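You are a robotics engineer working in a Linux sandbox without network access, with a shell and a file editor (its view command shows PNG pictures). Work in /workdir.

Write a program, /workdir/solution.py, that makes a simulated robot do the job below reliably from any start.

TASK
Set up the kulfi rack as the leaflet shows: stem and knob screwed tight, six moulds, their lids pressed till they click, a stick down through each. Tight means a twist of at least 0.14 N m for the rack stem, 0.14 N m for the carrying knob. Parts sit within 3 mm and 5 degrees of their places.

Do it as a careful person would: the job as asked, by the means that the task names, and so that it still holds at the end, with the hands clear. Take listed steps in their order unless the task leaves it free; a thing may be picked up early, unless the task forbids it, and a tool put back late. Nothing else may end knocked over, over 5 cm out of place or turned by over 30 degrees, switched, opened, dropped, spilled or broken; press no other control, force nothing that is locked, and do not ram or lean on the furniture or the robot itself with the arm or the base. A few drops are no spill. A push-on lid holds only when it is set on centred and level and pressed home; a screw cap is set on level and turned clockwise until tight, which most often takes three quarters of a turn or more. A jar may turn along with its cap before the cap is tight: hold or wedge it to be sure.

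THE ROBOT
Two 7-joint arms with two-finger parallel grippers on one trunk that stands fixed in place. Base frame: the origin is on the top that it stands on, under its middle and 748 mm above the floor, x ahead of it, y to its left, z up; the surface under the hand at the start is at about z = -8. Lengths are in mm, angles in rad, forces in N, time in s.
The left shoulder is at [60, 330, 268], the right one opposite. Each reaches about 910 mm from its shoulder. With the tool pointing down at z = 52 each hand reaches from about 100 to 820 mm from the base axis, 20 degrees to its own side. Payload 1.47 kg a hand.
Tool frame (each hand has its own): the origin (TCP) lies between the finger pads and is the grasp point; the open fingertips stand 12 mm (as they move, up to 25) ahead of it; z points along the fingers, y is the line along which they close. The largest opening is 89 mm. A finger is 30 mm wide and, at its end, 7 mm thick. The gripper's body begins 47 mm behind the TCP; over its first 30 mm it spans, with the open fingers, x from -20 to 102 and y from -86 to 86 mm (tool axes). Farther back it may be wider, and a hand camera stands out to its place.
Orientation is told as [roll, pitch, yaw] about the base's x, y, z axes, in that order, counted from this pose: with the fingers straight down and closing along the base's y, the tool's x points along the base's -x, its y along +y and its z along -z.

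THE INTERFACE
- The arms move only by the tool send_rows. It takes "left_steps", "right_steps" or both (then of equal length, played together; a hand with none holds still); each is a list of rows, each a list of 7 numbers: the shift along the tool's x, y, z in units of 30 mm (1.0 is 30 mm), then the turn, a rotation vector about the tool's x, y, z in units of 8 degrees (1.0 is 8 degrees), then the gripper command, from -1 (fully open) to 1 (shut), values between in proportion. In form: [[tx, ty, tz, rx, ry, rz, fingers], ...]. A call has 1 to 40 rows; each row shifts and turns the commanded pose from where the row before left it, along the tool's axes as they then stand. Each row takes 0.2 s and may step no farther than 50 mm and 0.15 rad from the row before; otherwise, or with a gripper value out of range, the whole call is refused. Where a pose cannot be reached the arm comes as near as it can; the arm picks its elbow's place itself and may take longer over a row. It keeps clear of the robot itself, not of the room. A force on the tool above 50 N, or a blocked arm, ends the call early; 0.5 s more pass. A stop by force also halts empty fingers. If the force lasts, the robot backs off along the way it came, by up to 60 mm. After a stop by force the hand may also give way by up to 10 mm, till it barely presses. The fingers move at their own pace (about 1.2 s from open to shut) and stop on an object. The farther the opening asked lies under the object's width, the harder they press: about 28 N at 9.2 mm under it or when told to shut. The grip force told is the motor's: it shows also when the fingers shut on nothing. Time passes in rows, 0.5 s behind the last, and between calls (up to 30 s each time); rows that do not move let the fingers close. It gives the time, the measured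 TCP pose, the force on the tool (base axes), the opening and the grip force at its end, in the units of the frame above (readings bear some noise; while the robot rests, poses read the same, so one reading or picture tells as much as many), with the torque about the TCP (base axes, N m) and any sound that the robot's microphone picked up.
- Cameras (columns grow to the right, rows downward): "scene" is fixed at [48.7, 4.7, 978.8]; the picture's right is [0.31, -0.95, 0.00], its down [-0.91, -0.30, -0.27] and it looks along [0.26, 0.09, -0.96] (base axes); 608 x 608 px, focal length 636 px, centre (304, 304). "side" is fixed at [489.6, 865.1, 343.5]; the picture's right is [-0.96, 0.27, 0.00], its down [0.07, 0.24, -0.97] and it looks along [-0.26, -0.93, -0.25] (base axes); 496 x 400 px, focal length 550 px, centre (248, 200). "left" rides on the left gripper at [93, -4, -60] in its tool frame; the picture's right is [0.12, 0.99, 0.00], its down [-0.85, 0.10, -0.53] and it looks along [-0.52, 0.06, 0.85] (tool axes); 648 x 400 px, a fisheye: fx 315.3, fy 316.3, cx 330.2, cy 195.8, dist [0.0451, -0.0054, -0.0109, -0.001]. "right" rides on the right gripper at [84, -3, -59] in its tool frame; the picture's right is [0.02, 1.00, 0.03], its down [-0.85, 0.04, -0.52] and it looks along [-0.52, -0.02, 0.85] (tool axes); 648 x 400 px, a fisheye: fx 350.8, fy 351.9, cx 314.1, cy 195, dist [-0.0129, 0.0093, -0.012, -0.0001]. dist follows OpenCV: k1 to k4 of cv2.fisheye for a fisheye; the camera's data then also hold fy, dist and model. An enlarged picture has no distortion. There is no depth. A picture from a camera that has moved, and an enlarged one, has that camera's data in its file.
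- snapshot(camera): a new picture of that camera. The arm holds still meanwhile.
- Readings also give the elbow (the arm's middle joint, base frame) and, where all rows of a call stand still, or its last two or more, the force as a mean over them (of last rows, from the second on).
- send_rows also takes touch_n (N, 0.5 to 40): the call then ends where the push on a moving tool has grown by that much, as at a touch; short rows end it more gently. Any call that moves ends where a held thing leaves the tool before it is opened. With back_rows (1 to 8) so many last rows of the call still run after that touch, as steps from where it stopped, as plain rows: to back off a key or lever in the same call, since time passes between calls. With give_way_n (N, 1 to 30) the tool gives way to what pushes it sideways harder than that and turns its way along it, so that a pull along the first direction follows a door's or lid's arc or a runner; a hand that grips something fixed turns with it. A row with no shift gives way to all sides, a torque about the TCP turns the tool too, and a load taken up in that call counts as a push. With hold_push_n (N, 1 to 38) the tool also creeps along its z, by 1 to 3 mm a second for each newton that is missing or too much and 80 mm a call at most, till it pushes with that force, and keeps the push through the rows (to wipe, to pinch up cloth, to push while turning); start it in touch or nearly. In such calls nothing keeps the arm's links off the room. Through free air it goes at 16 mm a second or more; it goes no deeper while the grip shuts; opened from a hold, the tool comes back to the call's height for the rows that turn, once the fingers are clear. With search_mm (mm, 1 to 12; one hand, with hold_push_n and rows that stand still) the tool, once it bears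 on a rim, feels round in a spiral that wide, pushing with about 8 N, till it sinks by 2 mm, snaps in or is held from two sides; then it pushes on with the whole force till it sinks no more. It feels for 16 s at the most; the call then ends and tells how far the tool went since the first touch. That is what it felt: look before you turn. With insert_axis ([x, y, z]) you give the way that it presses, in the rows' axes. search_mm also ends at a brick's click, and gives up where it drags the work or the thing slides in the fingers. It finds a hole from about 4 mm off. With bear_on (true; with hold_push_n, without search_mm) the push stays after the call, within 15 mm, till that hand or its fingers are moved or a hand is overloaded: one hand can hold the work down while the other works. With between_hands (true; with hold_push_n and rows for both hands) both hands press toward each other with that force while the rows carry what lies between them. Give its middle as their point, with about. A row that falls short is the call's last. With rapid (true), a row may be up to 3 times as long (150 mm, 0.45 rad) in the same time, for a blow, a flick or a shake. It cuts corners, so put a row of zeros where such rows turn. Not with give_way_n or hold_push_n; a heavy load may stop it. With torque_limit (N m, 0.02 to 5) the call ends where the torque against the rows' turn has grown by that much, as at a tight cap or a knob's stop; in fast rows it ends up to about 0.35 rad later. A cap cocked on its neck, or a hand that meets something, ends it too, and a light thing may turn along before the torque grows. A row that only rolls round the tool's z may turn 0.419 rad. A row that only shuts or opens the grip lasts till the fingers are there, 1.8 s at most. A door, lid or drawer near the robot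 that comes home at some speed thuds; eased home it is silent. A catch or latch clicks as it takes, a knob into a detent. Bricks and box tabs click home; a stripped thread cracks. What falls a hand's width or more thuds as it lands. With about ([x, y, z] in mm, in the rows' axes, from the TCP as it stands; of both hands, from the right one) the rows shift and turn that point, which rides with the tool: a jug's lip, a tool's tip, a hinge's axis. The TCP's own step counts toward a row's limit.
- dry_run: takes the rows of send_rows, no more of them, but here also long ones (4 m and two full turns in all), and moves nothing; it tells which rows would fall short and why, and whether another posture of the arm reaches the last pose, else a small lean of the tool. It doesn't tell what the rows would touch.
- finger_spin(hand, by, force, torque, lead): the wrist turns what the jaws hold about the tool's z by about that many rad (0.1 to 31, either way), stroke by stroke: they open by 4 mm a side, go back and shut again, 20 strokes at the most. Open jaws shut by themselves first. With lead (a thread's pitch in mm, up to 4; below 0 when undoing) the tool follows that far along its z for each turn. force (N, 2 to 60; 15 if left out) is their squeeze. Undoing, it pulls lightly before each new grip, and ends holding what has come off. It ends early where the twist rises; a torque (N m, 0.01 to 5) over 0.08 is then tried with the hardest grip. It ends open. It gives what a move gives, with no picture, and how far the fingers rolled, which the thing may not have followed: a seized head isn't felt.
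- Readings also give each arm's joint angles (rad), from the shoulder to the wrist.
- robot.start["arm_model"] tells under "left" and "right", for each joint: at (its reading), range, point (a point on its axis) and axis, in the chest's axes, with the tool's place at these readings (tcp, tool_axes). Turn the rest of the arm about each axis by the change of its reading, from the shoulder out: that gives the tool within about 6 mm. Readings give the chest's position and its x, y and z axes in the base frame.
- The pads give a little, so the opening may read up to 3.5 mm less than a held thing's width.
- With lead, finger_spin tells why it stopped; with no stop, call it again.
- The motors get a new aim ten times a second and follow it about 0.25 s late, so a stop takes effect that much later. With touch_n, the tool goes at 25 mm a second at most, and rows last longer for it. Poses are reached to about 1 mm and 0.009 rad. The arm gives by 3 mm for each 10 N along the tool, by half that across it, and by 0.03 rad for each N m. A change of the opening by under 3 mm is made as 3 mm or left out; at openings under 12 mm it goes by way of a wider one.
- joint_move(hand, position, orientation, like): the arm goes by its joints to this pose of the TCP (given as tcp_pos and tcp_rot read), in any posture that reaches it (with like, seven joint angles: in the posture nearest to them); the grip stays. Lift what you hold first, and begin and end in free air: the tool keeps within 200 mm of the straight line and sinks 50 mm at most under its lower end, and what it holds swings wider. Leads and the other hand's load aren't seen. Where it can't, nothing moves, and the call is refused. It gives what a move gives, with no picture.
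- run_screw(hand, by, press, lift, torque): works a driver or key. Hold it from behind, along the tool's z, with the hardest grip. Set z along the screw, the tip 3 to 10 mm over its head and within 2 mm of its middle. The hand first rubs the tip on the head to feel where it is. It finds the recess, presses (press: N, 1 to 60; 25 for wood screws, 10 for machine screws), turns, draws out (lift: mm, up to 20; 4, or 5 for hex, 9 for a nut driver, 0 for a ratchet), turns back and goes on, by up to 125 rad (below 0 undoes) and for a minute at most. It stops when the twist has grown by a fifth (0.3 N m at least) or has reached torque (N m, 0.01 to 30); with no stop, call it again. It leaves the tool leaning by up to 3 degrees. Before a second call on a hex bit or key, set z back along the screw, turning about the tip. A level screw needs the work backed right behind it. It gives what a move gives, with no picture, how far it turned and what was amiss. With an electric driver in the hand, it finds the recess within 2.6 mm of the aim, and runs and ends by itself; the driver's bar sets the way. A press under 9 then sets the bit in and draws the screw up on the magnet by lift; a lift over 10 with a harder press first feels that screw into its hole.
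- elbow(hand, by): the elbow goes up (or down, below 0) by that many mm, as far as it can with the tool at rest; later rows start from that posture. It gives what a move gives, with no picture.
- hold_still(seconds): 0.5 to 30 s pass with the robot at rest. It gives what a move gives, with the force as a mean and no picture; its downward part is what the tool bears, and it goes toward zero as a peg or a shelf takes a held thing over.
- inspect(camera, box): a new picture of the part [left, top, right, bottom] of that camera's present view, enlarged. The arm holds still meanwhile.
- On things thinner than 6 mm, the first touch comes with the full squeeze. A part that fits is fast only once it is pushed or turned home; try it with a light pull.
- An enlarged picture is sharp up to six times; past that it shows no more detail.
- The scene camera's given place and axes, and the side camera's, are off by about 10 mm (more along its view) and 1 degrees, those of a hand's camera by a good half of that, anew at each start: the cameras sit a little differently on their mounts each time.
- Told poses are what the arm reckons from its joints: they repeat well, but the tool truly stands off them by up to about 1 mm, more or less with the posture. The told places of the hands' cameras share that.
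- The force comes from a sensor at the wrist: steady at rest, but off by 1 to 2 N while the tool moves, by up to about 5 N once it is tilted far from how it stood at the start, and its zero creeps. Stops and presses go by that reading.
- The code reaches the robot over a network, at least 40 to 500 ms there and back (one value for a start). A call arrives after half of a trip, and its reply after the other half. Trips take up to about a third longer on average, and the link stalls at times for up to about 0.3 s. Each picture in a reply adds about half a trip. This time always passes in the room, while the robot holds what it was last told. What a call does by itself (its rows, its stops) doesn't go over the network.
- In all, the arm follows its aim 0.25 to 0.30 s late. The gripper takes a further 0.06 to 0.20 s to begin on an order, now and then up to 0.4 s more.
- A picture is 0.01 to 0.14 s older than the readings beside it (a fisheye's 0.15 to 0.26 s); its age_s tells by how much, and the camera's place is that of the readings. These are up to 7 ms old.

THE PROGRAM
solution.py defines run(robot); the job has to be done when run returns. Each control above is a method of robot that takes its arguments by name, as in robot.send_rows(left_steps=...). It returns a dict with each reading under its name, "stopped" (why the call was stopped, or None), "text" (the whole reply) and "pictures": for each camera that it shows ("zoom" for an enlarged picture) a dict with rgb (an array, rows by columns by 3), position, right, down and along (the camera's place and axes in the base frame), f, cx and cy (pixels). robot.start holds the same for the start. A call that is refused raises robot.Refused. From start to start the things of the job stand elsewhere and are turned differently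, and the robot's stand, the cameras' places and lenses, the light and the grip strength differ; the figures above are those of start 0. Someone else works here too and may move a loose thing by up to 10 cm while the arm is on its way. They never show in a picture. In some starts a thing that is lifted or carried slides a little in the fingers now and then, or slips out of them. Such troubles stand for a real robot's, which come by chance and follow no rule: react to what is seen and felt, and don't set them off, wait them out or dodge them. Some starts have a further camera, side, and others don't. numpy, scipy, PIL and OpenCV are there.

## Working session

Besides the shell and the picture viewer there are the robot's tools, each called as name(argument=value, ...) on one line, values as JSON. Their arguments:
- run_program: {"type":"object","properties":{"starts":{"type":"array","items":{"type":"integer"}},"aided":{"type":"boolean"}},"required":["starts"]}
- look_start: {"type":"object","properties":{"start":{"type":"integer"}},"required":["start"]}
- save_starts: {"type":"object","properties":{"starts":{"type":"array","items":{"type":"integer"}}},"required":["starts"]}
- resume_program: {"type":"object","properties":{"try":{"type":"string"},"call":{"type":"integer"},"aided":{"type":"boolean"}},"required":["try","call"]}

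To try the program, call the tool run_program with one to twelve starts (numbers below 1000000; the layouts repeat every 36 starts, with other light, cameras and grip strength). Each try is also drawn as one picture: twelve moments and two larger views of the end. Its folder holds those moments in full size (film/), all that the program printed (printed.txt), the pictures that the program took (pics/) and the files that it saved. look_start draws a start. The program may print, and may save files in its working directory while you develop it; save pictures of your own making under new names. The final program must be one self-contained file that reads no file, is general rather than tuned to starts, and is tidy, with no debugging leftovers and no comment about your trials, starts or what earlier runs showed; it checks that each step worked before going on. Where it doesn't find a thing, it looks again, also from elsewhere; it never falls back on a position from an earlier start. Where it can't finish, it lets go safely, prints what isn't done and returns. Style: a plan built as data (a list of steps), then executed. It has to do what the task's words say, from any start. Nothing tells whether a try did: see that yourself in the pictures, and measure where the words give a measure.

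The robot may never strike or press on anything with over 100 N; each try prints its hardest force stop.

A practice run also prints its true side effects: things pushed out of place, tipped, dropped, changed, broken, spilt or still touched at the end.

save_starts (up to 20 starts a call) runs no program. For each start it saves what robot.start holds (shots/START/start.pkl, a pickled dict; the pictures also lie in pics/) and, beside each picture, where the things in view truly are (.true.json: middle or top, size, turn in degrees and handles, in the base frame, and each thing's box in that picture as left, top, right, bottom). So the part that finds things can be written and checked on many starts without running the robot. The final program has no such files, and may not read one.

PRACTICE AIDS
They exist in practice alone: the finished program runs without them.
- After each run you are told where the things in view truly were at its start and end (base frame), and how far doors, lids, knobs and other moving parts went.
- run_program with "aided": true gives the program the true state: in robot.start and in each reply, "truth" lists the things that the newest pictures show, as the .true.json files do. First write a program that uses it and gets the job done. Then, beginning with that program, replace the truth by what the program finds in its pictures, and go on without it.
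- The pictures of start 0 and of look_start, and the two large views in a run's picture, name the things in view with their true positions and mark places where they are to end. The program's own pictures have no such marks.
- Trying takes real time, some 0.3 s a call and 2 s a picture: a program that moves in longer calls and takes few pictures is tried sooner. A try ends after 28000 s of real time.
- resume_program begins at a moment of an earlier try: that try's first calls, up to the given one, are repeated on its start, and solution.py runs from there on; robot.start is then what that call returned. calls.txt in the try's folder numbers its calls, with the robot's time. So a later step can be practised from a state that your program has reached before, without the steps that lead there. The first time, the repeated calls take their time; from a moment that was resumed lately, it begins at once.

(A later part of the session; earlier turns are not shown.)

View /workdir/w/v.png

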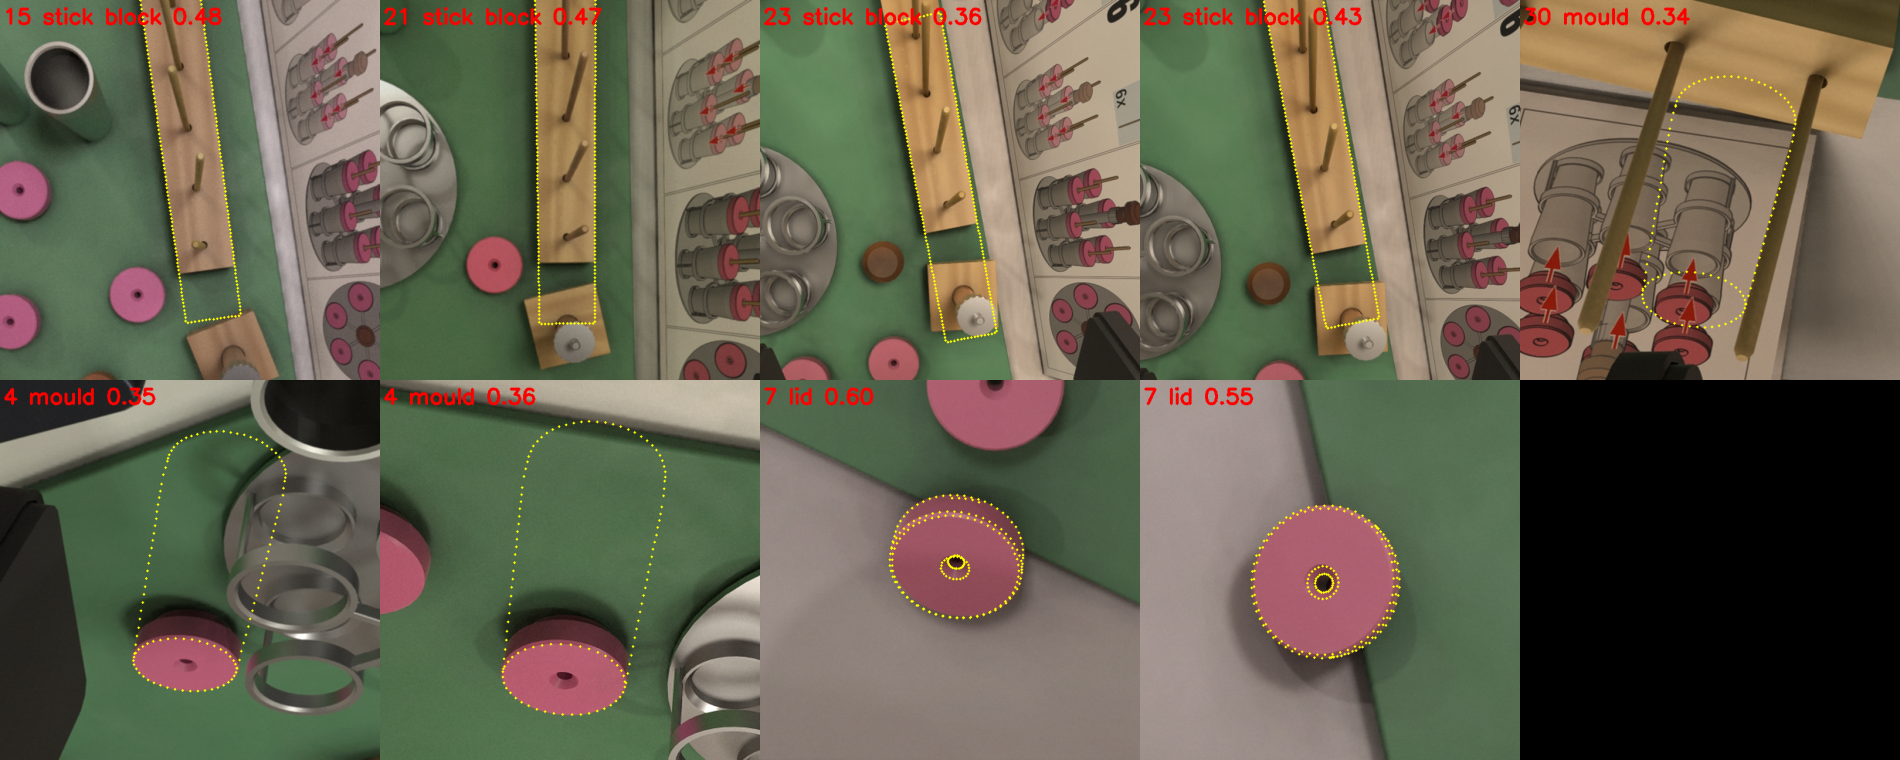

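```bash
cd /workdir && wc -l src/*.py w/*.py && cat src/a_geom.py src/b_view.py src/c_shapes.py
```

```text
    77 src/a_geom.py
   182 src/b_view.py
   233 src/c_shapes.py
   134 src/d_arm.py
   141 src/e_hand.py
   243 src/f_world.py
   219 src/g_find.py
   135 src/h_scout.py
    17 src/z_run.py
  1381 w/_all.py
    27 w/armfit.py
    64 w/base.py
    16 w/cam.py
    38 w/dev.py
    38 w/devtail.py
    35 w/e1.py
    25 w/e2.py
    37 w/e3.py
    40 w/e4.py
    36 w/e5.py
    22 w/fake.py
    18 w/hough.py
    25 w/kin.py
    20 w/meas.py
    22 w/meas2.py
    25 w/meas3.py
    15 w/mont.py
    22 w/room.py
    18 w/t.py
    12 w/t1.py
    21 w/t2.py
    28 w/t3.py
    21 w/t4.py
    15 w/t5.py
    14 w/t6.py
    10 w/truth.py
  3426 total
import itertools
from dataclasses import dataclass, field
from functools import partial

import cv2
import numpy as np
from scipy.spatial.transform import Rotation

# ---------------------------------------------------------------- geometry

EX, EY, EZ = np.eye(3)
TOOL_ZERO = np.diag([-1.0, 1.0, -1.0])
HANDS = ("left", "right")


def norm(v):
    return np.linalg.norm(v, axis=-1)


def unit(v):
    v = np.asarray(v, float)
    return v / np.maximum(norm(v), 1e-9)[..., None]


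def wrap(angle):
    return (angle + np.pi) % (2 * np.pi) - np.pi


def heading(angle):
    """Level unit vector(s) at an angle from x."""
    return np.stack([np.cos(angle), np.sin(angle), np.zeros_like(angle)], -1)


def angle_between(a, b):
    return float(np.arccos(np.clip(unit(a) @ unit(b), -1, 1)))


def frame(axes=np.eye(3), origin=(0, 0, 0)):
    pose = np.eye(4)
    pose[:3, :3], pose[:3, 3] = axes, origin
    return pose


def shift(vector):
    return frame(origin=vector)


def turn(rotvec):
    return frame(cv2.Rodrigues(np.array(rotvec, float))[0])


def nudge(x):
    """Pose from three shifts and a rotation vector."""
    return shift(x[:3]) @ turn(x[3:6])


def rotvec(pose):
    return Rotation.from_matrix(pose[..., :3, :3]).as_rotvec()


def inverse(pose):
    return np.linalg.inv(pose)


def carry(pose, points):
    return np.asarray(points, float) @ pose[:3, :3].T + pose[:3, 3]


def along(axis, origin):
    """The least turned frame whose z runs along an axis."""
    hinge = np.cross(EZ, axis)
    hinge = unit(hinge) if norm(hinge) > 1e-9 else EX
    return shift(origin) @ turn(hinge * angle_between(EZ, axis))


def sized(pose, scale):
    return pose @ np.diag([scale, scale, scale, 1.0])


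# ---------------------------------------------------------------- pictures

class View:
    """A picture with its lens, its place in the base frame and the fingers that stand in it."""

    def __init__(self, picture, correction=np.eye(4), fingers=()):
        axes = np.array([picture["right"], picture["down"], picture["along"]], float).T
        self.told = frame(Rotation.from_matrix(axes).as_matrix(), picture["position"])
        self.pose, self.fingers = self.told @ correction, list(fingers)
        self.rgb = np.asarray(picture["rgb"], np.float32)
        self.size = np.array(self.rgb.shape[1::-1])
        self.focal = np.array([picture["f"], picture.get("fy", picture["f"])], float)
        self.centre = np.array([picture["cx"], picture["cy"]], float) - 0.5
        self.fisheye = picture.get("model") == "fisheye"
        self.dist = np.array(picture.get("dist", np.zeros(4)), float)
        self.smooth = cv2.GaussianBlur(self.rgb, (0, 0), 1.0)

    @property
    def eye(self):
        return self.pose[:3, 3]

    def lens(self, local):
        """Pixels of points given in the camera's own frame."""
        if self.fisheye:
            radius = np.maximum(norm(local[..., :2]), 1e-9)
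            angle = np.arctan2(radius, local[..., 2])
            bend = np.polyval([*self.dist[::-1], 1.0], np.minimum(angle, 1.3) ** 2)
            flat = local[..., :2] * (angle * bend / radius)[..., None]
        else:
            flat = local[..., :2] / np.maximum(local[..., 2:], 1e-3)
        return self.centre + self.focal * flat

    def project(self, points):
        return self.lens(carry(inverse(self.pose), points))

    def rays(self, pixels):
        flat = (np.asarray(pixels, float) - self.centre) / self.focal
        depth = np.ones(flat.shape[:-1])
        if self.fisheye:
            angle = bent = np.maximum(norm(flat), 1e-9)
            for _ in range(6):
                angle = bent / np.polyval([*self.dist[::-1], 1.0], angle ** 2)
            depth = bent / np.tan(angle)
        return unit(np.concatenate([flat, depth[..., None]], -1)) @ self.pose[:3, :3].T

    def at_height(self, pixels, z):
        rays = self.rays(pixels)
        return self.eye + rays * ((z - self.eye[2]) / rays[..., 2])[..., None]

    def shows(self, pixels, border=4):
        return np.all((pixels >= border) & (pixels < self.size - border), -1)

    def sample(self, pixels, image=None):
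        """Colours at an array of pixels shaped (rows, columns, 2)."""
        image = self.smooth if image is None else image
        pixels = np.clip(pixels, -50, 5000).astype(np.float32)
        return cv2.remap(image, pixels, None, cv2.INTER_LINEAR, borderMode=cv2.BORDER_REPLICATE)

    def from_above(self, centre, span):
        """The picture as if the camera looked straight down, with a pixel to the mm at the centre's height."""
        steps = np.arange(-span, span + 1.0)
        pixels = self.project(centre + steps[:, None] * EX - steps[:, None, None] * EY)
        x, y, z = self.eye - centre
        return View({"rgb": self.sample(pixels, self.rgb) * self.shows(pixels, 0)[..., None],
                     "position": self.eye, "right": EX, "down": -EY, "along": -EZ,
                     "f": z, "cx": span + 0.5 + x, "cy": span + 0.5 - y})


def edge_field(image, blur, floor=2.5):
    """Edge direction at each pixel as a doubled angle, fading out where edges are weak."""
    gx = cv2.Sobel(image, cv2.CV_32F, 1, 0, scale=1 / 8)
    gy = cv2.Sobel(image, cv2.CV_32F, 0, 1, scale=1 / 8)
    xx, yy, xy = (gx * gx).mean(2), (gy * gy).mean(2), (gx * gy).mean(2)
    energy = xx + yy
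    level = cv2.dilate(energy, np.ones((3, 3))) + floor ** 2
    return cv2.GaussianBlur(np.dstack([xx - yy, 2 * xy]) / level[..., None], (0, 0), blur)


def doubled(normals):
    return np.stack([normals[..., 0] ** 2 - normals[..., 1] ** 2, 2 * normals[..., 0] * normals[..., 1]], -1)


def trace(view, local, points, tangents):
    """Pixels and unit normals of model edges; local takes the model into the camera's frame."""
    pixels = view.lens(carry(local, points))
    way = unit(view.lens(carry(local, points + 0.1 * tangents)) - pixels)
    return pixels, np.stack([-way[..., 1], way[..., 0]], -1)


def slide_scores(edges, pixels, normals, reach):
    """How well an outline lies on an edge field, for each shift of up to reach pixels."""
    low = np.floor(pixels.min(0)).astype(int)
    spot = np.round(pixels - low).astype(int)
    stamp = np.zeros((*(spot.max(0) + 1)[::-1], 2), np.float32)
    np.add.at(stamp, (spot[:, 1], spot[:, 0]), doubled(normals) / len(spot))
    window = cv2.warpAffine(edges, np.float32([[1, 0, reach - low[0]], [0, 1, reach - low[1]]]),
                            (stamp.shape[1] + 2 * reach, stamp.shape[0] + 2 * reach))
    return cv2.matchTemplate(window, stamp, cv2.TM_CCORR)


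def best_slide(edges, pixels, normals, reach):
    return np.array(cv2.minMaxLoc(slide_scores(edges, pixels, normals, reach))[3]) - reach


def nearest_edges(view, pixels, normals, reach):
    """For each outline point, the offset along its normal to the likeliest edge, and a weight."""
    half = int(np.ceil(reach)) + 2
    steps = np.arange(-half, half + 1.0)
    line = pixels[:, None] + steps[:, None] * normals[:, None]
    side = 1.5 * np.stack([normals[:, 1], -normals[:, 0]], -1)[:, None]
    before, middle, after = (view.sample(line + k * side) for k in (-1, 0, 1))
    mean = (before + middle + after) / 3
    across = norm(mean[:, 2:] - mean[:, :-2]) / 2
    askew = norm(after - before)[:, 2:-2] / 3
    left, peak, right = across[:, :-2], across[:, 1:-1], across[:, 2:]
    offsets = steps[2:-2] + np.clip(0.5 * (right - left) / np.maximum(2 * peak - left - right, 1e-6), -0.5, 0.5)
    is_edge = (peak >= left) & (peak > right) & (peak > 2.0) & (askew < 0.5 * peak)
    merit = is_edge * np.sqrt(peak) * np.exp(-2 * (offsets / reach) ** 2)
    pick = np.arange(len(pixels)), merit.argmax(1)
    return offsets[pick], is_edge[pick] * peak[pick] / (peak[pick] + 4.0)


def support(pixels, normals, met):
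    """How well an outline is met all round: the geometric mean of the shares that are met on its four sides."""
    spokes = pixels - pixels.mean(0)
    axes = np.linalg.eigh(spokes.T @ spokes)[1]
    facing = np.abs(normals @ axes).argmax(1)
    sides = 2 * facing + ((spokes @ axes)[np.arange(len(facing)), facing] > 0)
    return float(np.prod((np.bincount(sides, met, 4) + 0.3) / (np.bincount(sides, None, 4) + 1)) ** 0.25)


def fit_edges(sights, spread, slide=0.0, reaches=(2.5, 1.8, 1.2, 0.8, 0.6, 0.6)):
    """Fit parameters so that model edges lie on picture edges.

    A sight is (view, outline, local): outline(eye) gives the model's visible edge points and tangents,
    local(x) takes the model into the camera's frame. spread is each parameter's expected size, slide how
    far (mm) each outline is first searched for. Gives x and each sight's support.
    """
    spread = np.asarray(spread, float)
    x = np.zeros(len(spread))
    shares = [0.0] * len(sights)
    for reach in ((None,) if slide else ()) + tuple(reaches):
        matches = []
        for index, (view, outline, local) in enumerate(sights):
            pose = local(x)
            points, tangents = outline(inverse(pose)[:3, 3])
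            pixels, normals = trace(view, pose, points, tangents)
            seen = view.shows(pixels)
            if seen.sum() < 12:
                shares[index] = 0.0
                continue
            points, pixels, normals = points[seen], pixels[seen], normals[seen]
            per_mm = view.focal[0] / norm(carry(pose, points.mean(0)))
            if reach is None:
                edges = edge_field(view.smooth, max(1.0, 0.5 * per_mm))
                offsets = normals @ best_slide(edges, pixels, normals, int(slide * per_mm) + 1)
                weights, tolerance = np.ones(len(points)), 3.0 * slide * per_mm
            else:
                offsets, weights = nearest_edges(view, pixels, normals, max(2.0, reach * per_mm))
                tolerance = max(0.5, 0.3 * reach * per_mm)
                shares[index] = support(pixels, normals, (weights > 0) & (np.abs(offsets) < max(0.8, 0.35 * per_mm)))
            matches.append((view, local, points, pixels + offsets[:, None] * normals, normals, weights,
                            np.full(len(points), tolerance)))
        if not matches:
            break

        def misses(values):
            return np.concatenate([np.sum((view.lens(carry(local(values), points)) - goals) * normals, 1)
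                                   for view, local, points, goals, normals, _, _ in matches])

        weights, tolerance = (np.concatenate([match[k] for match in matches]) for k in (5, 6))
        miss = misses(x)
        slopes = np.array([(misses(x + 1e-3 * step) - miss) / 1e-3 for step in np.diag(spread)]).T
        change = np.zeros(len(x))
        for _ in range(6):
            trust = weights / (1 + ((miss + slopes @ change) / tolerance) ** 2) / 9.0
            change = -np.linalg.solve(slopes.T @ (slopes * trust[:, None]) + np.eye(len(x)),
                                      slopes.T @ (miss * trust) + x / spread)
        x = x + change * spread
    return x, shares


# ---------------------------------------------------------------- the kit
# Sizes are in mm for a kit of scale 1; the scale is measured on the rack.

class Solid:
    """A box, or a cylinder about its z, given by its middle and half sizes."""

    def __init__(self, pose, half, cylinder=False):
        self.middle, self.into = pose[:3, 3], inverse(pose)
        self.half, self.cylinder = np.array(half, float), cylinder

    def distance(self, points):
        local = np.abs(carry(self.into, points))
        if self.cylinder:
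            gap = np.stack([norm(local[..., :2]), local[..., 2]], -1) - self.half[1:]
        else:
            gap = local - self.half
        return norm(np.maximum(gap, 0)) + np.minimum(gap.max(-1), 0)


def post(pose, radius, low, high):
    return Solid(pose @ shift(EZ * (low + high) / 2), (radius, radius, (high - low) / 2), cylinder=True)


def box(pose, low, high):
    return Solid(pose @ shift(np.add(low, high) / 2), np.subtract(high, low) / 2)


def circle(radius, z):
    angles = np.linspace(0, 2 * np.pi, int(np.clip(2.5 * radius, 24, 120)), endpoint=False)
    return radius * heading(angles) + z * EZ, heading(angles + np.pi / 2)


def line(begin, end, spacing=3.0):
    count = max(2, int(norm(np.subtract(end, begin)) / spacing))
    return np.linspace(begin, end, 2 * count + 1)[1::2], np.tile(unit(np.subtract(end, begin)), (count, 1))


def joined(curves):
    return tuple(np.concatenate(column) for column in zip(*curves))


# The least and the most log(red / green) and log(blue / green) of each material.
STEEL = (-0.8, -0.6), (0.35, 0.4)
PINK = (0.3, -0.03), (2.0, 1.0)
BROWN = (0.12, -1.3), (1.1, -0.02)
TAN = (0.0, -1.3), (0.6, -0.15)
SIGHT_STEPS = np.array([1, 2, 4, 7, 11, 16, 22, 30, 40, 52, 66, 82, 100, 125, 155])[:, None, None]


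@dataclass(frozen=True)
class Shape:
    """A round part, told by (radius, height) pairs above its foot."""
    profile: tuple      # its outside, from foot to top
    marks: tuple        # circles within its end faces
    bulk: tuple         # (radius, low, high) of cylinders that contain it
    colour: tuple
    slope: float        # of its axis when it lies on its side
    grip_height: float
    grip_width: float
    grip_depth: float   # how far the fingertips reach past the gripped place

    @property
    def height(self):
        return self.profile[-1][1]

    @property
    def radius(self):
        return max(radius for radius, _ in self.profile)

    def hides(self, points, eye):
        probes = points + SIGHT_STEPS * unit(eye - points)
        radii, heights = np.array(self.profile).T
        return (norm(probes[..., :2]) < np.interp(probes[..., 2], heights, radii, 0, 0) - 0.05).any(0)

    def outline(self, eye):
        ways = unit(np.diff([(0, 0), *self.profile, (0, self.height)], axis=0))
        curves = [circle(*corner) for corner, bend in zip(self.profile, norm(np.diff(ways, axis=0))) if bend > 0.4]
        for (r0, z0), (r1, z1) in zip(self.profile, self.profile[1:]):
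            if z1 - z0 < 5:
                continue
            graze = (r0 + (r1 - r0) * (eye[2] - z0) / (z1 - z0)) / max(norm(eye[:2]), 1e-6)
            for side in (-1, 1) if abs(graze) < 1 else ():
                out = heading(np.arctan2(eye[1], eye[0]) + side * np.arccos(graze))
                curves.append(line(r0 * out + z0 * EZ, r1 * out + z1 * EZ))
        points, tangents = joined(curves)
        seen = ~self.hides(points, eye)
        facing = [circle(r, z) for r, z in self.marks if (eye[2] > z + 10 if z > self.height / 2 else eye[2] < -10)]
        return joined([(points[seen], tangents[seen])] + facing)

    def solids(self, pose, scale):
        return [post(pose, *(scale * np.array(piece))) for piece in self.bulk]

    def hull(self):
        return np.concatenate([circle(radius, z)[0][::4] for radius, low, high in self.bulk
                               for z in np.linspace(low, high, int((high - low) / 25) + 2)])

    def rest(self, yaw, tilt):
        """Its pose on level ground, with its top over the origin."""
        pose = turn(EZ * yaw) @ turn(EY * tilt) @ shift(-EZ * self.height)
        lowest = min(z * np.cos(tilt) - radius * np.sin(tilt) for radius, z in self.profile) + pose[2, 3]
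        return shift(-EZ * lowest) @ pose

    def rests(self, fallen):
        """Groups of the ways in which it may rest."""
        if not fallen:
            return [[np.eye(4)]]
        yaws = np.linspace(0, 2 * np.pi, 20 + int(self.height ** 2 / 250), endpoint=False)
        return [[self.rest(yaw, np.pi / 2 - self.slope) for yaw in yaws], [self.rest(0, np.pi)]]


@dataclass(frozen=True)
class Block:
    """A wooden block in whose holes parts of one kind stand."""
    half: tuple
    height: float
    holds: str
    holes: tuple
    colour: tuple = TAN

    def outline(self, eye):
        corners = np.array([(1, 1), (-1, 1), (-1, -1), (1, -1), (1, 1)]) * self.half
        return joined([line((*a, z), (*b, z)) for a, b in zip(corners, corners[1:]) for z in (0, self.height)
                       if z or (eye[:2] - a) @ unit(a + b) > 40])

    def solids(self, pose, scale):
        x, y = scale * np.array(self.half)
        return [box(pose, (-x, -y, 0), (x, y, scale * self.height))]

    def rests(self, fallen):
        yaws = np.linspace(-np.pi / 4, np.pi / 4, int(0.45 * self.half[1]))
        return [] if fallen else [[turn(EZ * yaw) for yaw in yaws]]


SHAPES = {
    "stick block": Block((23, 136), 28, "stick", (-115, -69, -23, 23, 69, 115)),
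    "stem block": Block((30, 30), 26, "stem", (0,)),
    "lid": Shape(((17, 0), (19.4, 6.9), (23.5, 7), (23.5, 16), (22.5, 17)), ((5, 17), (2.9, 14), (2.9, 0)),
                 ((19.4, 0, 7), (23.5, 7, 17)), PINK, 0, 12, 47, 4.5),
    "knob": Shape(((12, 0), (12, 16), (18, 16.1), (18, 28), (13, 33)), (),
                  ((12, 0, 16), (18, 16, 33)), BROWN, 0, 22, 36, 10),
    "mould": Shape(((16.5, 0), (22.5, 70), (22.5, 80)), ((20.1, 80),),
                   ((19.5, 0, 36), (22.5, 36, 80)), STEEL, 0.086, 75, 45, 12),
    "stem": Shape(((9, 0), (9, 85), (13.1, 85.1), (13.1, 100), (3, 100.1), (3, 111), (2, 112)), (),
                  ((9, 0, 85), (13, 85, 100), (3, 100, 112)), STEEL, 0.048, 92.5, 26, 12),
    "stick": Shape(((1.3, 0), (2.3, 3), (2.3, 127), (1.3, 130)), (),
                   ((2.5, 0, 130),), TAN, 0, 119, 4.6, 11),
}
COUNTS = {"stick block": 1, "stem block": 1, "lid": 6, "knob": 1, "mould": 6, "stem": 1, "stick": 6}
SEATS = [turn(EZ * k * np.pi / 3) @ shift((64, 0, 0)) for k in range(6)]
PLATE_RADIUS, PLATE_TOP = 90, 5
RING_OUTER, RING_INNER, RING_TOP = 24, 21.3, 43
HUB = Shape(((11, 5), (11, 50), (3, 50.1), (3, 63), (2, 64)), (), ((11, 0, 50), (3, 50, 64)), STEEL, 0, 45, 22, 0)
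FOOT_HEIGHT = {"stem": 50, "knob": 150, "mould": 5, "lid": 78, "stick": 8}
MAT_THICKNESS, HOLE_FLOOR = 8, 4


@dataclass(eq=False)
class Part:
    """A loose part or a block; its pose is that of its foot, with z along its axis."""
    kind: str
    pose: np.ndarray
    scale: float

    @property
    def shape(self):
        return SHAPES[self.kind]

    @property
    def tilt(self):
        return angle_between(self.pose[:3, 2], EZ)

    @property
    def middle(self):
        return self.on_axis(self.shape.height / 2)

    @property
    def top(self):
        return self.on_axis(self.shape.height)

    def on_axis(self, height):
        return carry(self.pose, EZ * height * self.scale)

    def moved(self, motion):
        return Part(self.kind, motion @ self.pose, self.scale)

    def outline(self, eye):
        return self.shape.outline(eye)

    def solids(self):
        return self.shape.solids(self.pose, self.scale)

    def hull(self):
        return carry(sized(self.pose, self.scale), self.shape.hull())


@dataclass(eq=False)
class Rack:
    """The rack and the (kind, seat) pairs that are fitted to it; stem and knob have no seat."""
    pose: np.ndarray
    scale: float
    fitted: list = field(default_factory=list)

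    @staticmethod
    def place(kind, seat):
        return (np.eye(4) if seat is None else SEATS[seat]) @ shift(EZ * FOOT_HEIGHT[kind])

    def goal(self, kind, seat):
        """Where a part's foot belongs, in the base frame."""
        place = self.place(kind, seat)
        return self.pose @ frame(place[:3, :3], place[:3, 3] * self.scale)

    def outline(self, eye):
        members = [(HUB, np.eye(4))] + [(SHAPES[kind], self.place(kind, seat))
                                        for kind, seat in self.fitted if kind != "stick"]
        pieces = [(np.eye(4), circle(PLATE_RADIUS, PLATE_TOP))]
        pieces += [(seat, circle(radius, RING_TOP)) for seat in SEATS for radius in (RING_OUTER, RING_INNER)]
        pieces += [(place, shape.outline(carry(inverse(place), eye))) for shape, place in members]
        points, tangents, owners = joined([(carry(place, p), t @ place[:3, :3].T, np.full(len(p), id(place)))
                                           for place, (p, t) in pieces])
        seen = np.ones(len(points), bool)
        for shape, place in members:
            others, into = seen & (owners != id(place)), inverse(place)
            seen[others] = ~shape.hides(carry(into, points[others]), carry(into, eye))
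        return points[seen], tangents[seen]

    def solids(self):
        solids = [post(self.pose, PLATE_RADIUS * self.scale, 0, RING_TOP * self.scale)]
        solids += HUB.solids(self.pose, self.scale)
        for kind, seat in self.fitted:
            solids += SHAPES[kind].solids(self.goal(kind, seat), self.scale)
        return solids
```

```bash
cd /workdir && cat src/d_arm.py src/e_hand.py
```

```text
# ---------------------------------------------------------------- arms

FULL_OPENING = 89.0
# Balls that cover an arm with its joints at zero: link, then x, y (inward), z from the shoulder, and radius.
ARM_BALLS = np.array([
    (1, 0, 0, -95, 52), (1, 0, 65, -50, 48), (1, 0, 75, 0, 52), (2, 0, 0, 0, 52), (2, 0, 0, 70, 52),
    (2, 0, 0, 140, 54), (3, 0, 0, 190, 52), (3, 25, -60, 240, 52), (3, 52, -80, 293, 56), (4, 52, 0, 293, 52),
    (4, -25, 0, 380, 52), (4, -25, 0, 450, 50), (5, -25, 0, 495, 46), (5, -25, -55, 535, 36),
    (5, -25, -80, 580, 36), (5, -25, -70, 635, 50), (6, -25, 0, 635, 48), (6, -101, 0, 630, 46),
    (6, -101, 0, 690, 42), (6, -101, 0, 740, 40)], float)


def fingertip(opening):
    """How far the fingertips stand ahead of the TCP; the fingers swing on parallel links."""
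    return np.sqrt(55.0 ** 2 - (opening / 2 - 9) ** 2) - 30


def hand_balls(opening, camera):
    """Balls (x, y, z, radius) in the tool frame that cover the gripper and its camera."""
    half, tip = opening / 2, fingertip(opening)
    finger = [(x, half + 3.5, tip - back, 4) for x in (-12, -6, 0, 6, 12) for back in (3.5, 10, 17, 24, 32)]
    finger += [(x, half + 10, tip - back, 5) for x in (-4, 4) for back in (14, 22, 30)]
    finger += [(x, half + out, tip - back, radius) for x in (-6, 6)
               for out, back, radius in ((7, 38, 9), (14, 49, 11), (27, 61, 11))]
    finger += [(0, 0.6 * half + 45, tip - 70 - 0.2 * half, 16), (0, 0.3 * half + 42, -74 - 0.4 * half, 14),
               (0, 28, -72, 28), (0, 24, -100, 32), (0, 16, -130, 36), (-13, 38, -58, 14), (13, 38, -58, 14)]
    finger += [(-50, 7, z, 12) for z in (-88, -99, -110)]
    body = [(0, 0, -70, 28), (0, 0, -100, 34), (0, 0, -135, 38), (*(camera + (7, 0, -12)), 21)]
    body += [(*(share * (camera + (0, 0, -25)) + (1 - share) * np.array([35, 0, -120])), 10)
             for share in (0.2, 0.45, 0.7)]
    return np.vstack([finger, np.array(finger) * (1, -1, 1, 1), body])


class Arm:
    """Kinematics of one arm; all methods take many postures at once."""

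    def __init__(self, start, hand):
        model = start["arm_model"][hand]
        chest = frame(np.array(start["chest axes"]).T, start["chest position"])
        self.side = 1 if hand == "right" else -1
        self.told_at = np.array(model["at"])
        self.low, self.high = np.array(model["range"]).T
        self.points = carry(chest, model["point"])
        self.axes = unit(np.array(model["axis"]) @ chest[:3, :3].T)
        self.shoulder = self.points[0]
        self.told_tool = chest @ frame(np.array(model["tool_axes"]).T, model["tcp"])
        self.twists = np.zeros((7, 4, 4))
        for twist, axis, point in zip(self.twists, self.axes, self.points):
            twist[:3, :3], twist[:3, 3] = np.cross(np.eye(3), axis), np.cross(point, axis)
        self.ball_links, self.ball_radii = ARM_BALLS[:, 0].astype(int), ARM_BALLS[:, 4]
        upright = np.c_[self.shoulder + ARM_BALLS[:, 1:4] * (1, self.side, 1), np.ones(len(ARM_BALLS))]
        self.ball_places = inverse(self.links(np.zeros(7))[self.ball_links - 1]) @ upright[..., None]

    def links(self, q):
        angle = (q - self.told_at)[..., None, None]
        links = np.eye(4) + np.sin(angle) * self.twists + (1 - np.cos(angle)) * (self.twists @ self.twists)
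        for k in range(1, 7):
            links[..., k, :, :] = links[..., k - 1, :, :] @ links[..., k, :, :]
        return links

    def tool(self, q):
        return self.links(q)[..., 6, :, :] @ self.told_tool

    def balls(self, q):
        return (self.links(q)[..., self.ball_links - 1, :, :] @ self.ball_places)[..., :3, 0]

    def leeway(self, q):
        """The least angle that is left to any joint."""
        return np.minimum(q - self.low, self.high - q).min(-1)

    def solve(self, goals, q, rounds):
        """Least-motion inverse kinematics from postures q; gives the postures and which of them arrived."""
        q = np.array(q, float)
        for _ in range(rounds):
            links = self.links(q)
            tool = links[:, 6] @ self.told_tool
            error = np.c_[(goals[:, :3, 3] - tool[:, :3, 3]) / 400,
                          0.5 * np.cross(tool[:, :3, :3], goals[:, :3, :3], axis=1).sum(2)]
            axes = (links[..., :3, :3] @ self.axes[..., None])[..., 0]
            points = (links[..., :3, :3] @ self.points[..., None])[..., 0] + links[..., :3, 3]
            slopes = np.concatenate([np.cross(axes, tool[:, None, :3, 3] - points) / 400, axes], 2)
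            damping = (1e-5 + 0.05 * norm(error) ** 2)[:, None, None] * np.eye(6)
            step = (slopes @ np.linalg.solve(slopes.transpose(0, 2, 1) @ slopes + damping, error[..., None]))[..., 0]
            q += step / np.maximum(1, np.abs(step).max(1, keepdims=True) / 0.5)
        offset = inverse(goals) @ self.tool(q)
        return q, (norm(offset[:, :3, 3]) < 1) & (np.trace(offset, axis1=1, axis2=2) > 3.999)

    def postures(self, goals, styles):
        """For each goal pose and each (elbow swing, forearm roll) style, a posture and whether it arrives."""
        goals = np.repeat(goals, len(styles), 0)
        swing, roll = np.tile(styles, (len(goals) // len(styles), 1)).T
        wrist = goals[:, :3, 3] - 250 * goals[:, :3, 2] - self.shoulder
        q = np.zeros((len(goals), 7))
        q[:, 0] = self.side * np.arctan2(wrist[:, 1], wrist[:, 0]) - swing
        q[:, 1] = np.interp(norm(wrist[:, :2]), (100, 400, 700), (-0.9, -0.3, 0.9))
        q[:, 2], q[:, 4], q[:, 5] = swing, roll, 1.1 * np.cos(roll)
        q[:, 3] = np.interp(norm(wrist), (150, 700), (2.8, 1.0))
        spin = inverse(self.tool(q)) @ goals
        q[:, 6] = self.side * np.arctan2(spin[:, 1, 0] - spin[:, 0, 1], spin[:, 0, 0] + spin[:, 1, 1])
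        q, arrived = self.solve(goals, q, 14)
        return np.where(np.arange(7) == 3, q, wrap(q)), arrived


def between(begin, end, shares):
    """Poses along the straight way from one pose to another."""
    poses = np.tile(begin, (len(shares), 1, 1))
    poses[:, :3, :3] @= Rotation.from_rotvec(np.outer(shares, rotvec(inverse(begin) @ end))).as_matrix()
    poses[:, :3, 3] += np.outer(shares, end[:3, 3] - begin[:3, 3])
    return poses


def gap_to_solids(centres, radii, solids, enough=60.0):
    """The least gap between each set of balls and the solids, up to enough."""
    gaps = np.full(centres.shape[:-2], enough)
    middles = centres.mean(-2)
    spans = (norm(centres - middles[..., None, :]) + radii).max(-1)
    for solid in solids:
        near = solid.distance(middles) - spans < gaps
        if near.any():
            gaps[near] = np.minimum(gaps[near], (solid.distance(centres[near]) - radii).min(-1))
    return gaps


def gap_to_balls(centres, radii, others, other_radii):
    squares = ((centres ** 2).sum(-1)[..., None] + (others ** 2).sum(-1)[..., None, :]
               - 2 * centres @ np.swapaxes(others, -1, -2))
    return (np.sqrt(np.maximum(squares, 0)) - radii[:, None] - other_radii).min((-1, -2))


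def placed(poses, balls):
    """The centres of tool-frame balls at each of the poses."""
    return np.swapaxes(poses[..., :3, :3] @ balls[:, :3].T + poses[..., :3, 3:], -1, -2)


# ---------------------------------------------------------------- hands

ROW_SHIFT, ROW_TURN = 30.0, np.radians(8)


class Trouble(Exception):
    """Something didn't go as planned."""


class NoWay(Trouble):
    """A move can't be made."""


class Link:
    """The robot's controls and its newest readings."""

    def __init__(self, robot):
        self.robot, self.readings = robot, robot.start

    def call(self, control, **arguments):
        plain = {name: np.asarray(value).tolist() for name, value in arguments.items()}
        try:
            reply = getattr(self.robot, control)(**plain)
        except self.robot.Refused as refusal:
            raise NoWay(f"{control} was refused: {refusal}") from None
        if "left_tcp_pos" in reply:
            self.readings = reply
        return reply

    def snapshot(self, camera):
        return self.call("snapshot", camera=camera)["pictures"][camera]

    def enlarge(self, camera, size, pixels):
        """An enlarged picture of the square round some pixels."""
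        middle = np.clip((pixels.min(0) + pixels.max(0)) / 2, 0, size)
        half = max(np.ptp(pixels, axis=0).max() / 2, size.max() / 12)
        corners = np.clip([middle - half, middle + half], 0, size)
        return self.call("inspect", camera=camera, box=corners.ravel().astype(int))["pictures"]["zoom"]


class Hand:
    """An arm with its gripper and camera."""

    def __init__(self, link, name):
        self.link, self.name, self.arm = link, name, Arm(link.readings, name)
        self.wide = View(link.readings["pictures"][name])
        self.mount = inverse(self.pose) @ self.wide.told
        self.correction = np.eye(4)
        self.opening = self.width
        self.parked = self.joints
        self.held = None    # a Part whose pose is in the tool's frame

    def reading(self, key):
        return np.array(self.link.readings[f"{self.name}_{key}"], float)

    @property
    def pose(self):
        axes = Rotation.from_euler("xyz", self.reading("tcp_rot")).as_matrix() @ TOOL_ZERO
        return frame(axes, self.reading("tcp_pos"))

    @property
    def joints(self):
        return self.reading("joint angles")

    @property
    def width(self):
        return float(np.clip(self.reading("width"), 0, FULL_OPENING))

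    @property
    def camera(self):
        return self.mount @ self.correction

    @property
    def eye(self):
        return carry(self.pose, self.camera[:3, 3])

    def balls(self, *openings):
        return np.unique(np.vstack([hand_balls(opening, self.mount[:3, 3]) for opening in openings]), axis=0)

    def fingers(self):
        """The fingers as solids, for telling what they hide."""
        half, tip = self.width / 2, fingertip(self.width)
        return [box(self.pose @ turn(EZ * side), (-15, half, tip - back), (15, half + out, tip - front))
                for side in (0, np.pi) for out, back, front in ((8, 40, 0), (14, 40, 10), (38, 90, 40))]

    def send(self, steps, **options):
        """Play steps of (shift in mm, rotation vector in rad) in the tool's axes."""
        rows = np.c_[np.array(steps) / np.repeat([ROW_SHIFT, ROW_TURN], 3),
                     np.full(len(steps), 1 - 2 * self.opening / FULL_OPENING)]
        return self.link.call("send_rows", **{f"{self.name}_steps": rows}, **options)

    def steps_to(self, goal, stride):
        offset = inverse(self.pose) @ goal
        count = int(np.clip(np.ceil(max(norm(offset[:3, 3]) / stride, norm(rotvec(offset)) / 0.12)), 1, 40))
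        poses = between(self.pose, goal, np.linspace(0, 1, count + 1))
        steps = inverse(poses[:-1]) @ poses[1:]
        return np.c_[steps[:, :3, 3], rotvec(steps)]

    def short_of(self, goal):
        return float(norm(goal[:3, 3] - self.pose[:3, 3]))

    def move(self, goal, tolerance=3.0, stride=40.0):
        """Go straight through free air."""
        for _ in range(3):
            stopped = self.send(self.steps_to(goal, stride))["stopped"]
            if stopped:
                raise Trouble(stopped)
            if self.short_of(goal) < tolerance:
                return
        if self.short_of(goal) > tolerance + 2:
            raise NoWay("the arm fell short")

    def feel(self, goal, force, stride=4.0):
        """Go straight and slowly, till the goal or a touch of that force."""
        return self.send(self.steps_to(goal, stride), touch_n=force)

    def swing(self, pose, joints):
        """Go by the joints."""
        angles = Rotation.from_matrix(pose[:3, :3] @ TOOL_ZERO).as_euler("xyz")
        reply = self.link.call("joint_move", hand=self.name, position=pose[:3, 3], orientation=angles, like=joints)
        if reply["stopped"]:
            raise Trouble(reply["stopped"])

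    def grip(self, opening):
        opening = min(opening, FULL_OPENING)
        if abs(opening - self.opening) > 1:
            self.opening = opening
            self.send(np.zeros((1, 6)))

    def settle(self):
        self.link.call("hold_still", seconds=0.5)

    def look(self, points=None, border=0.0):
        """A picture from the resting hand, enlarged round the points if any are given."""
        if points is None:
            return View(self.link.snapshot(self.name), self.correction, self.fingers())
        local = carry(inverse(self.pose @ self.camera), points)
        pixels = self.wide.lens(np.vstack([local - (border, border, 0), local + (border, border, 0)]))
        return View(self.link.enlarge(self.name, self.wide.size, pixels), self.correction, self.fingers())
```

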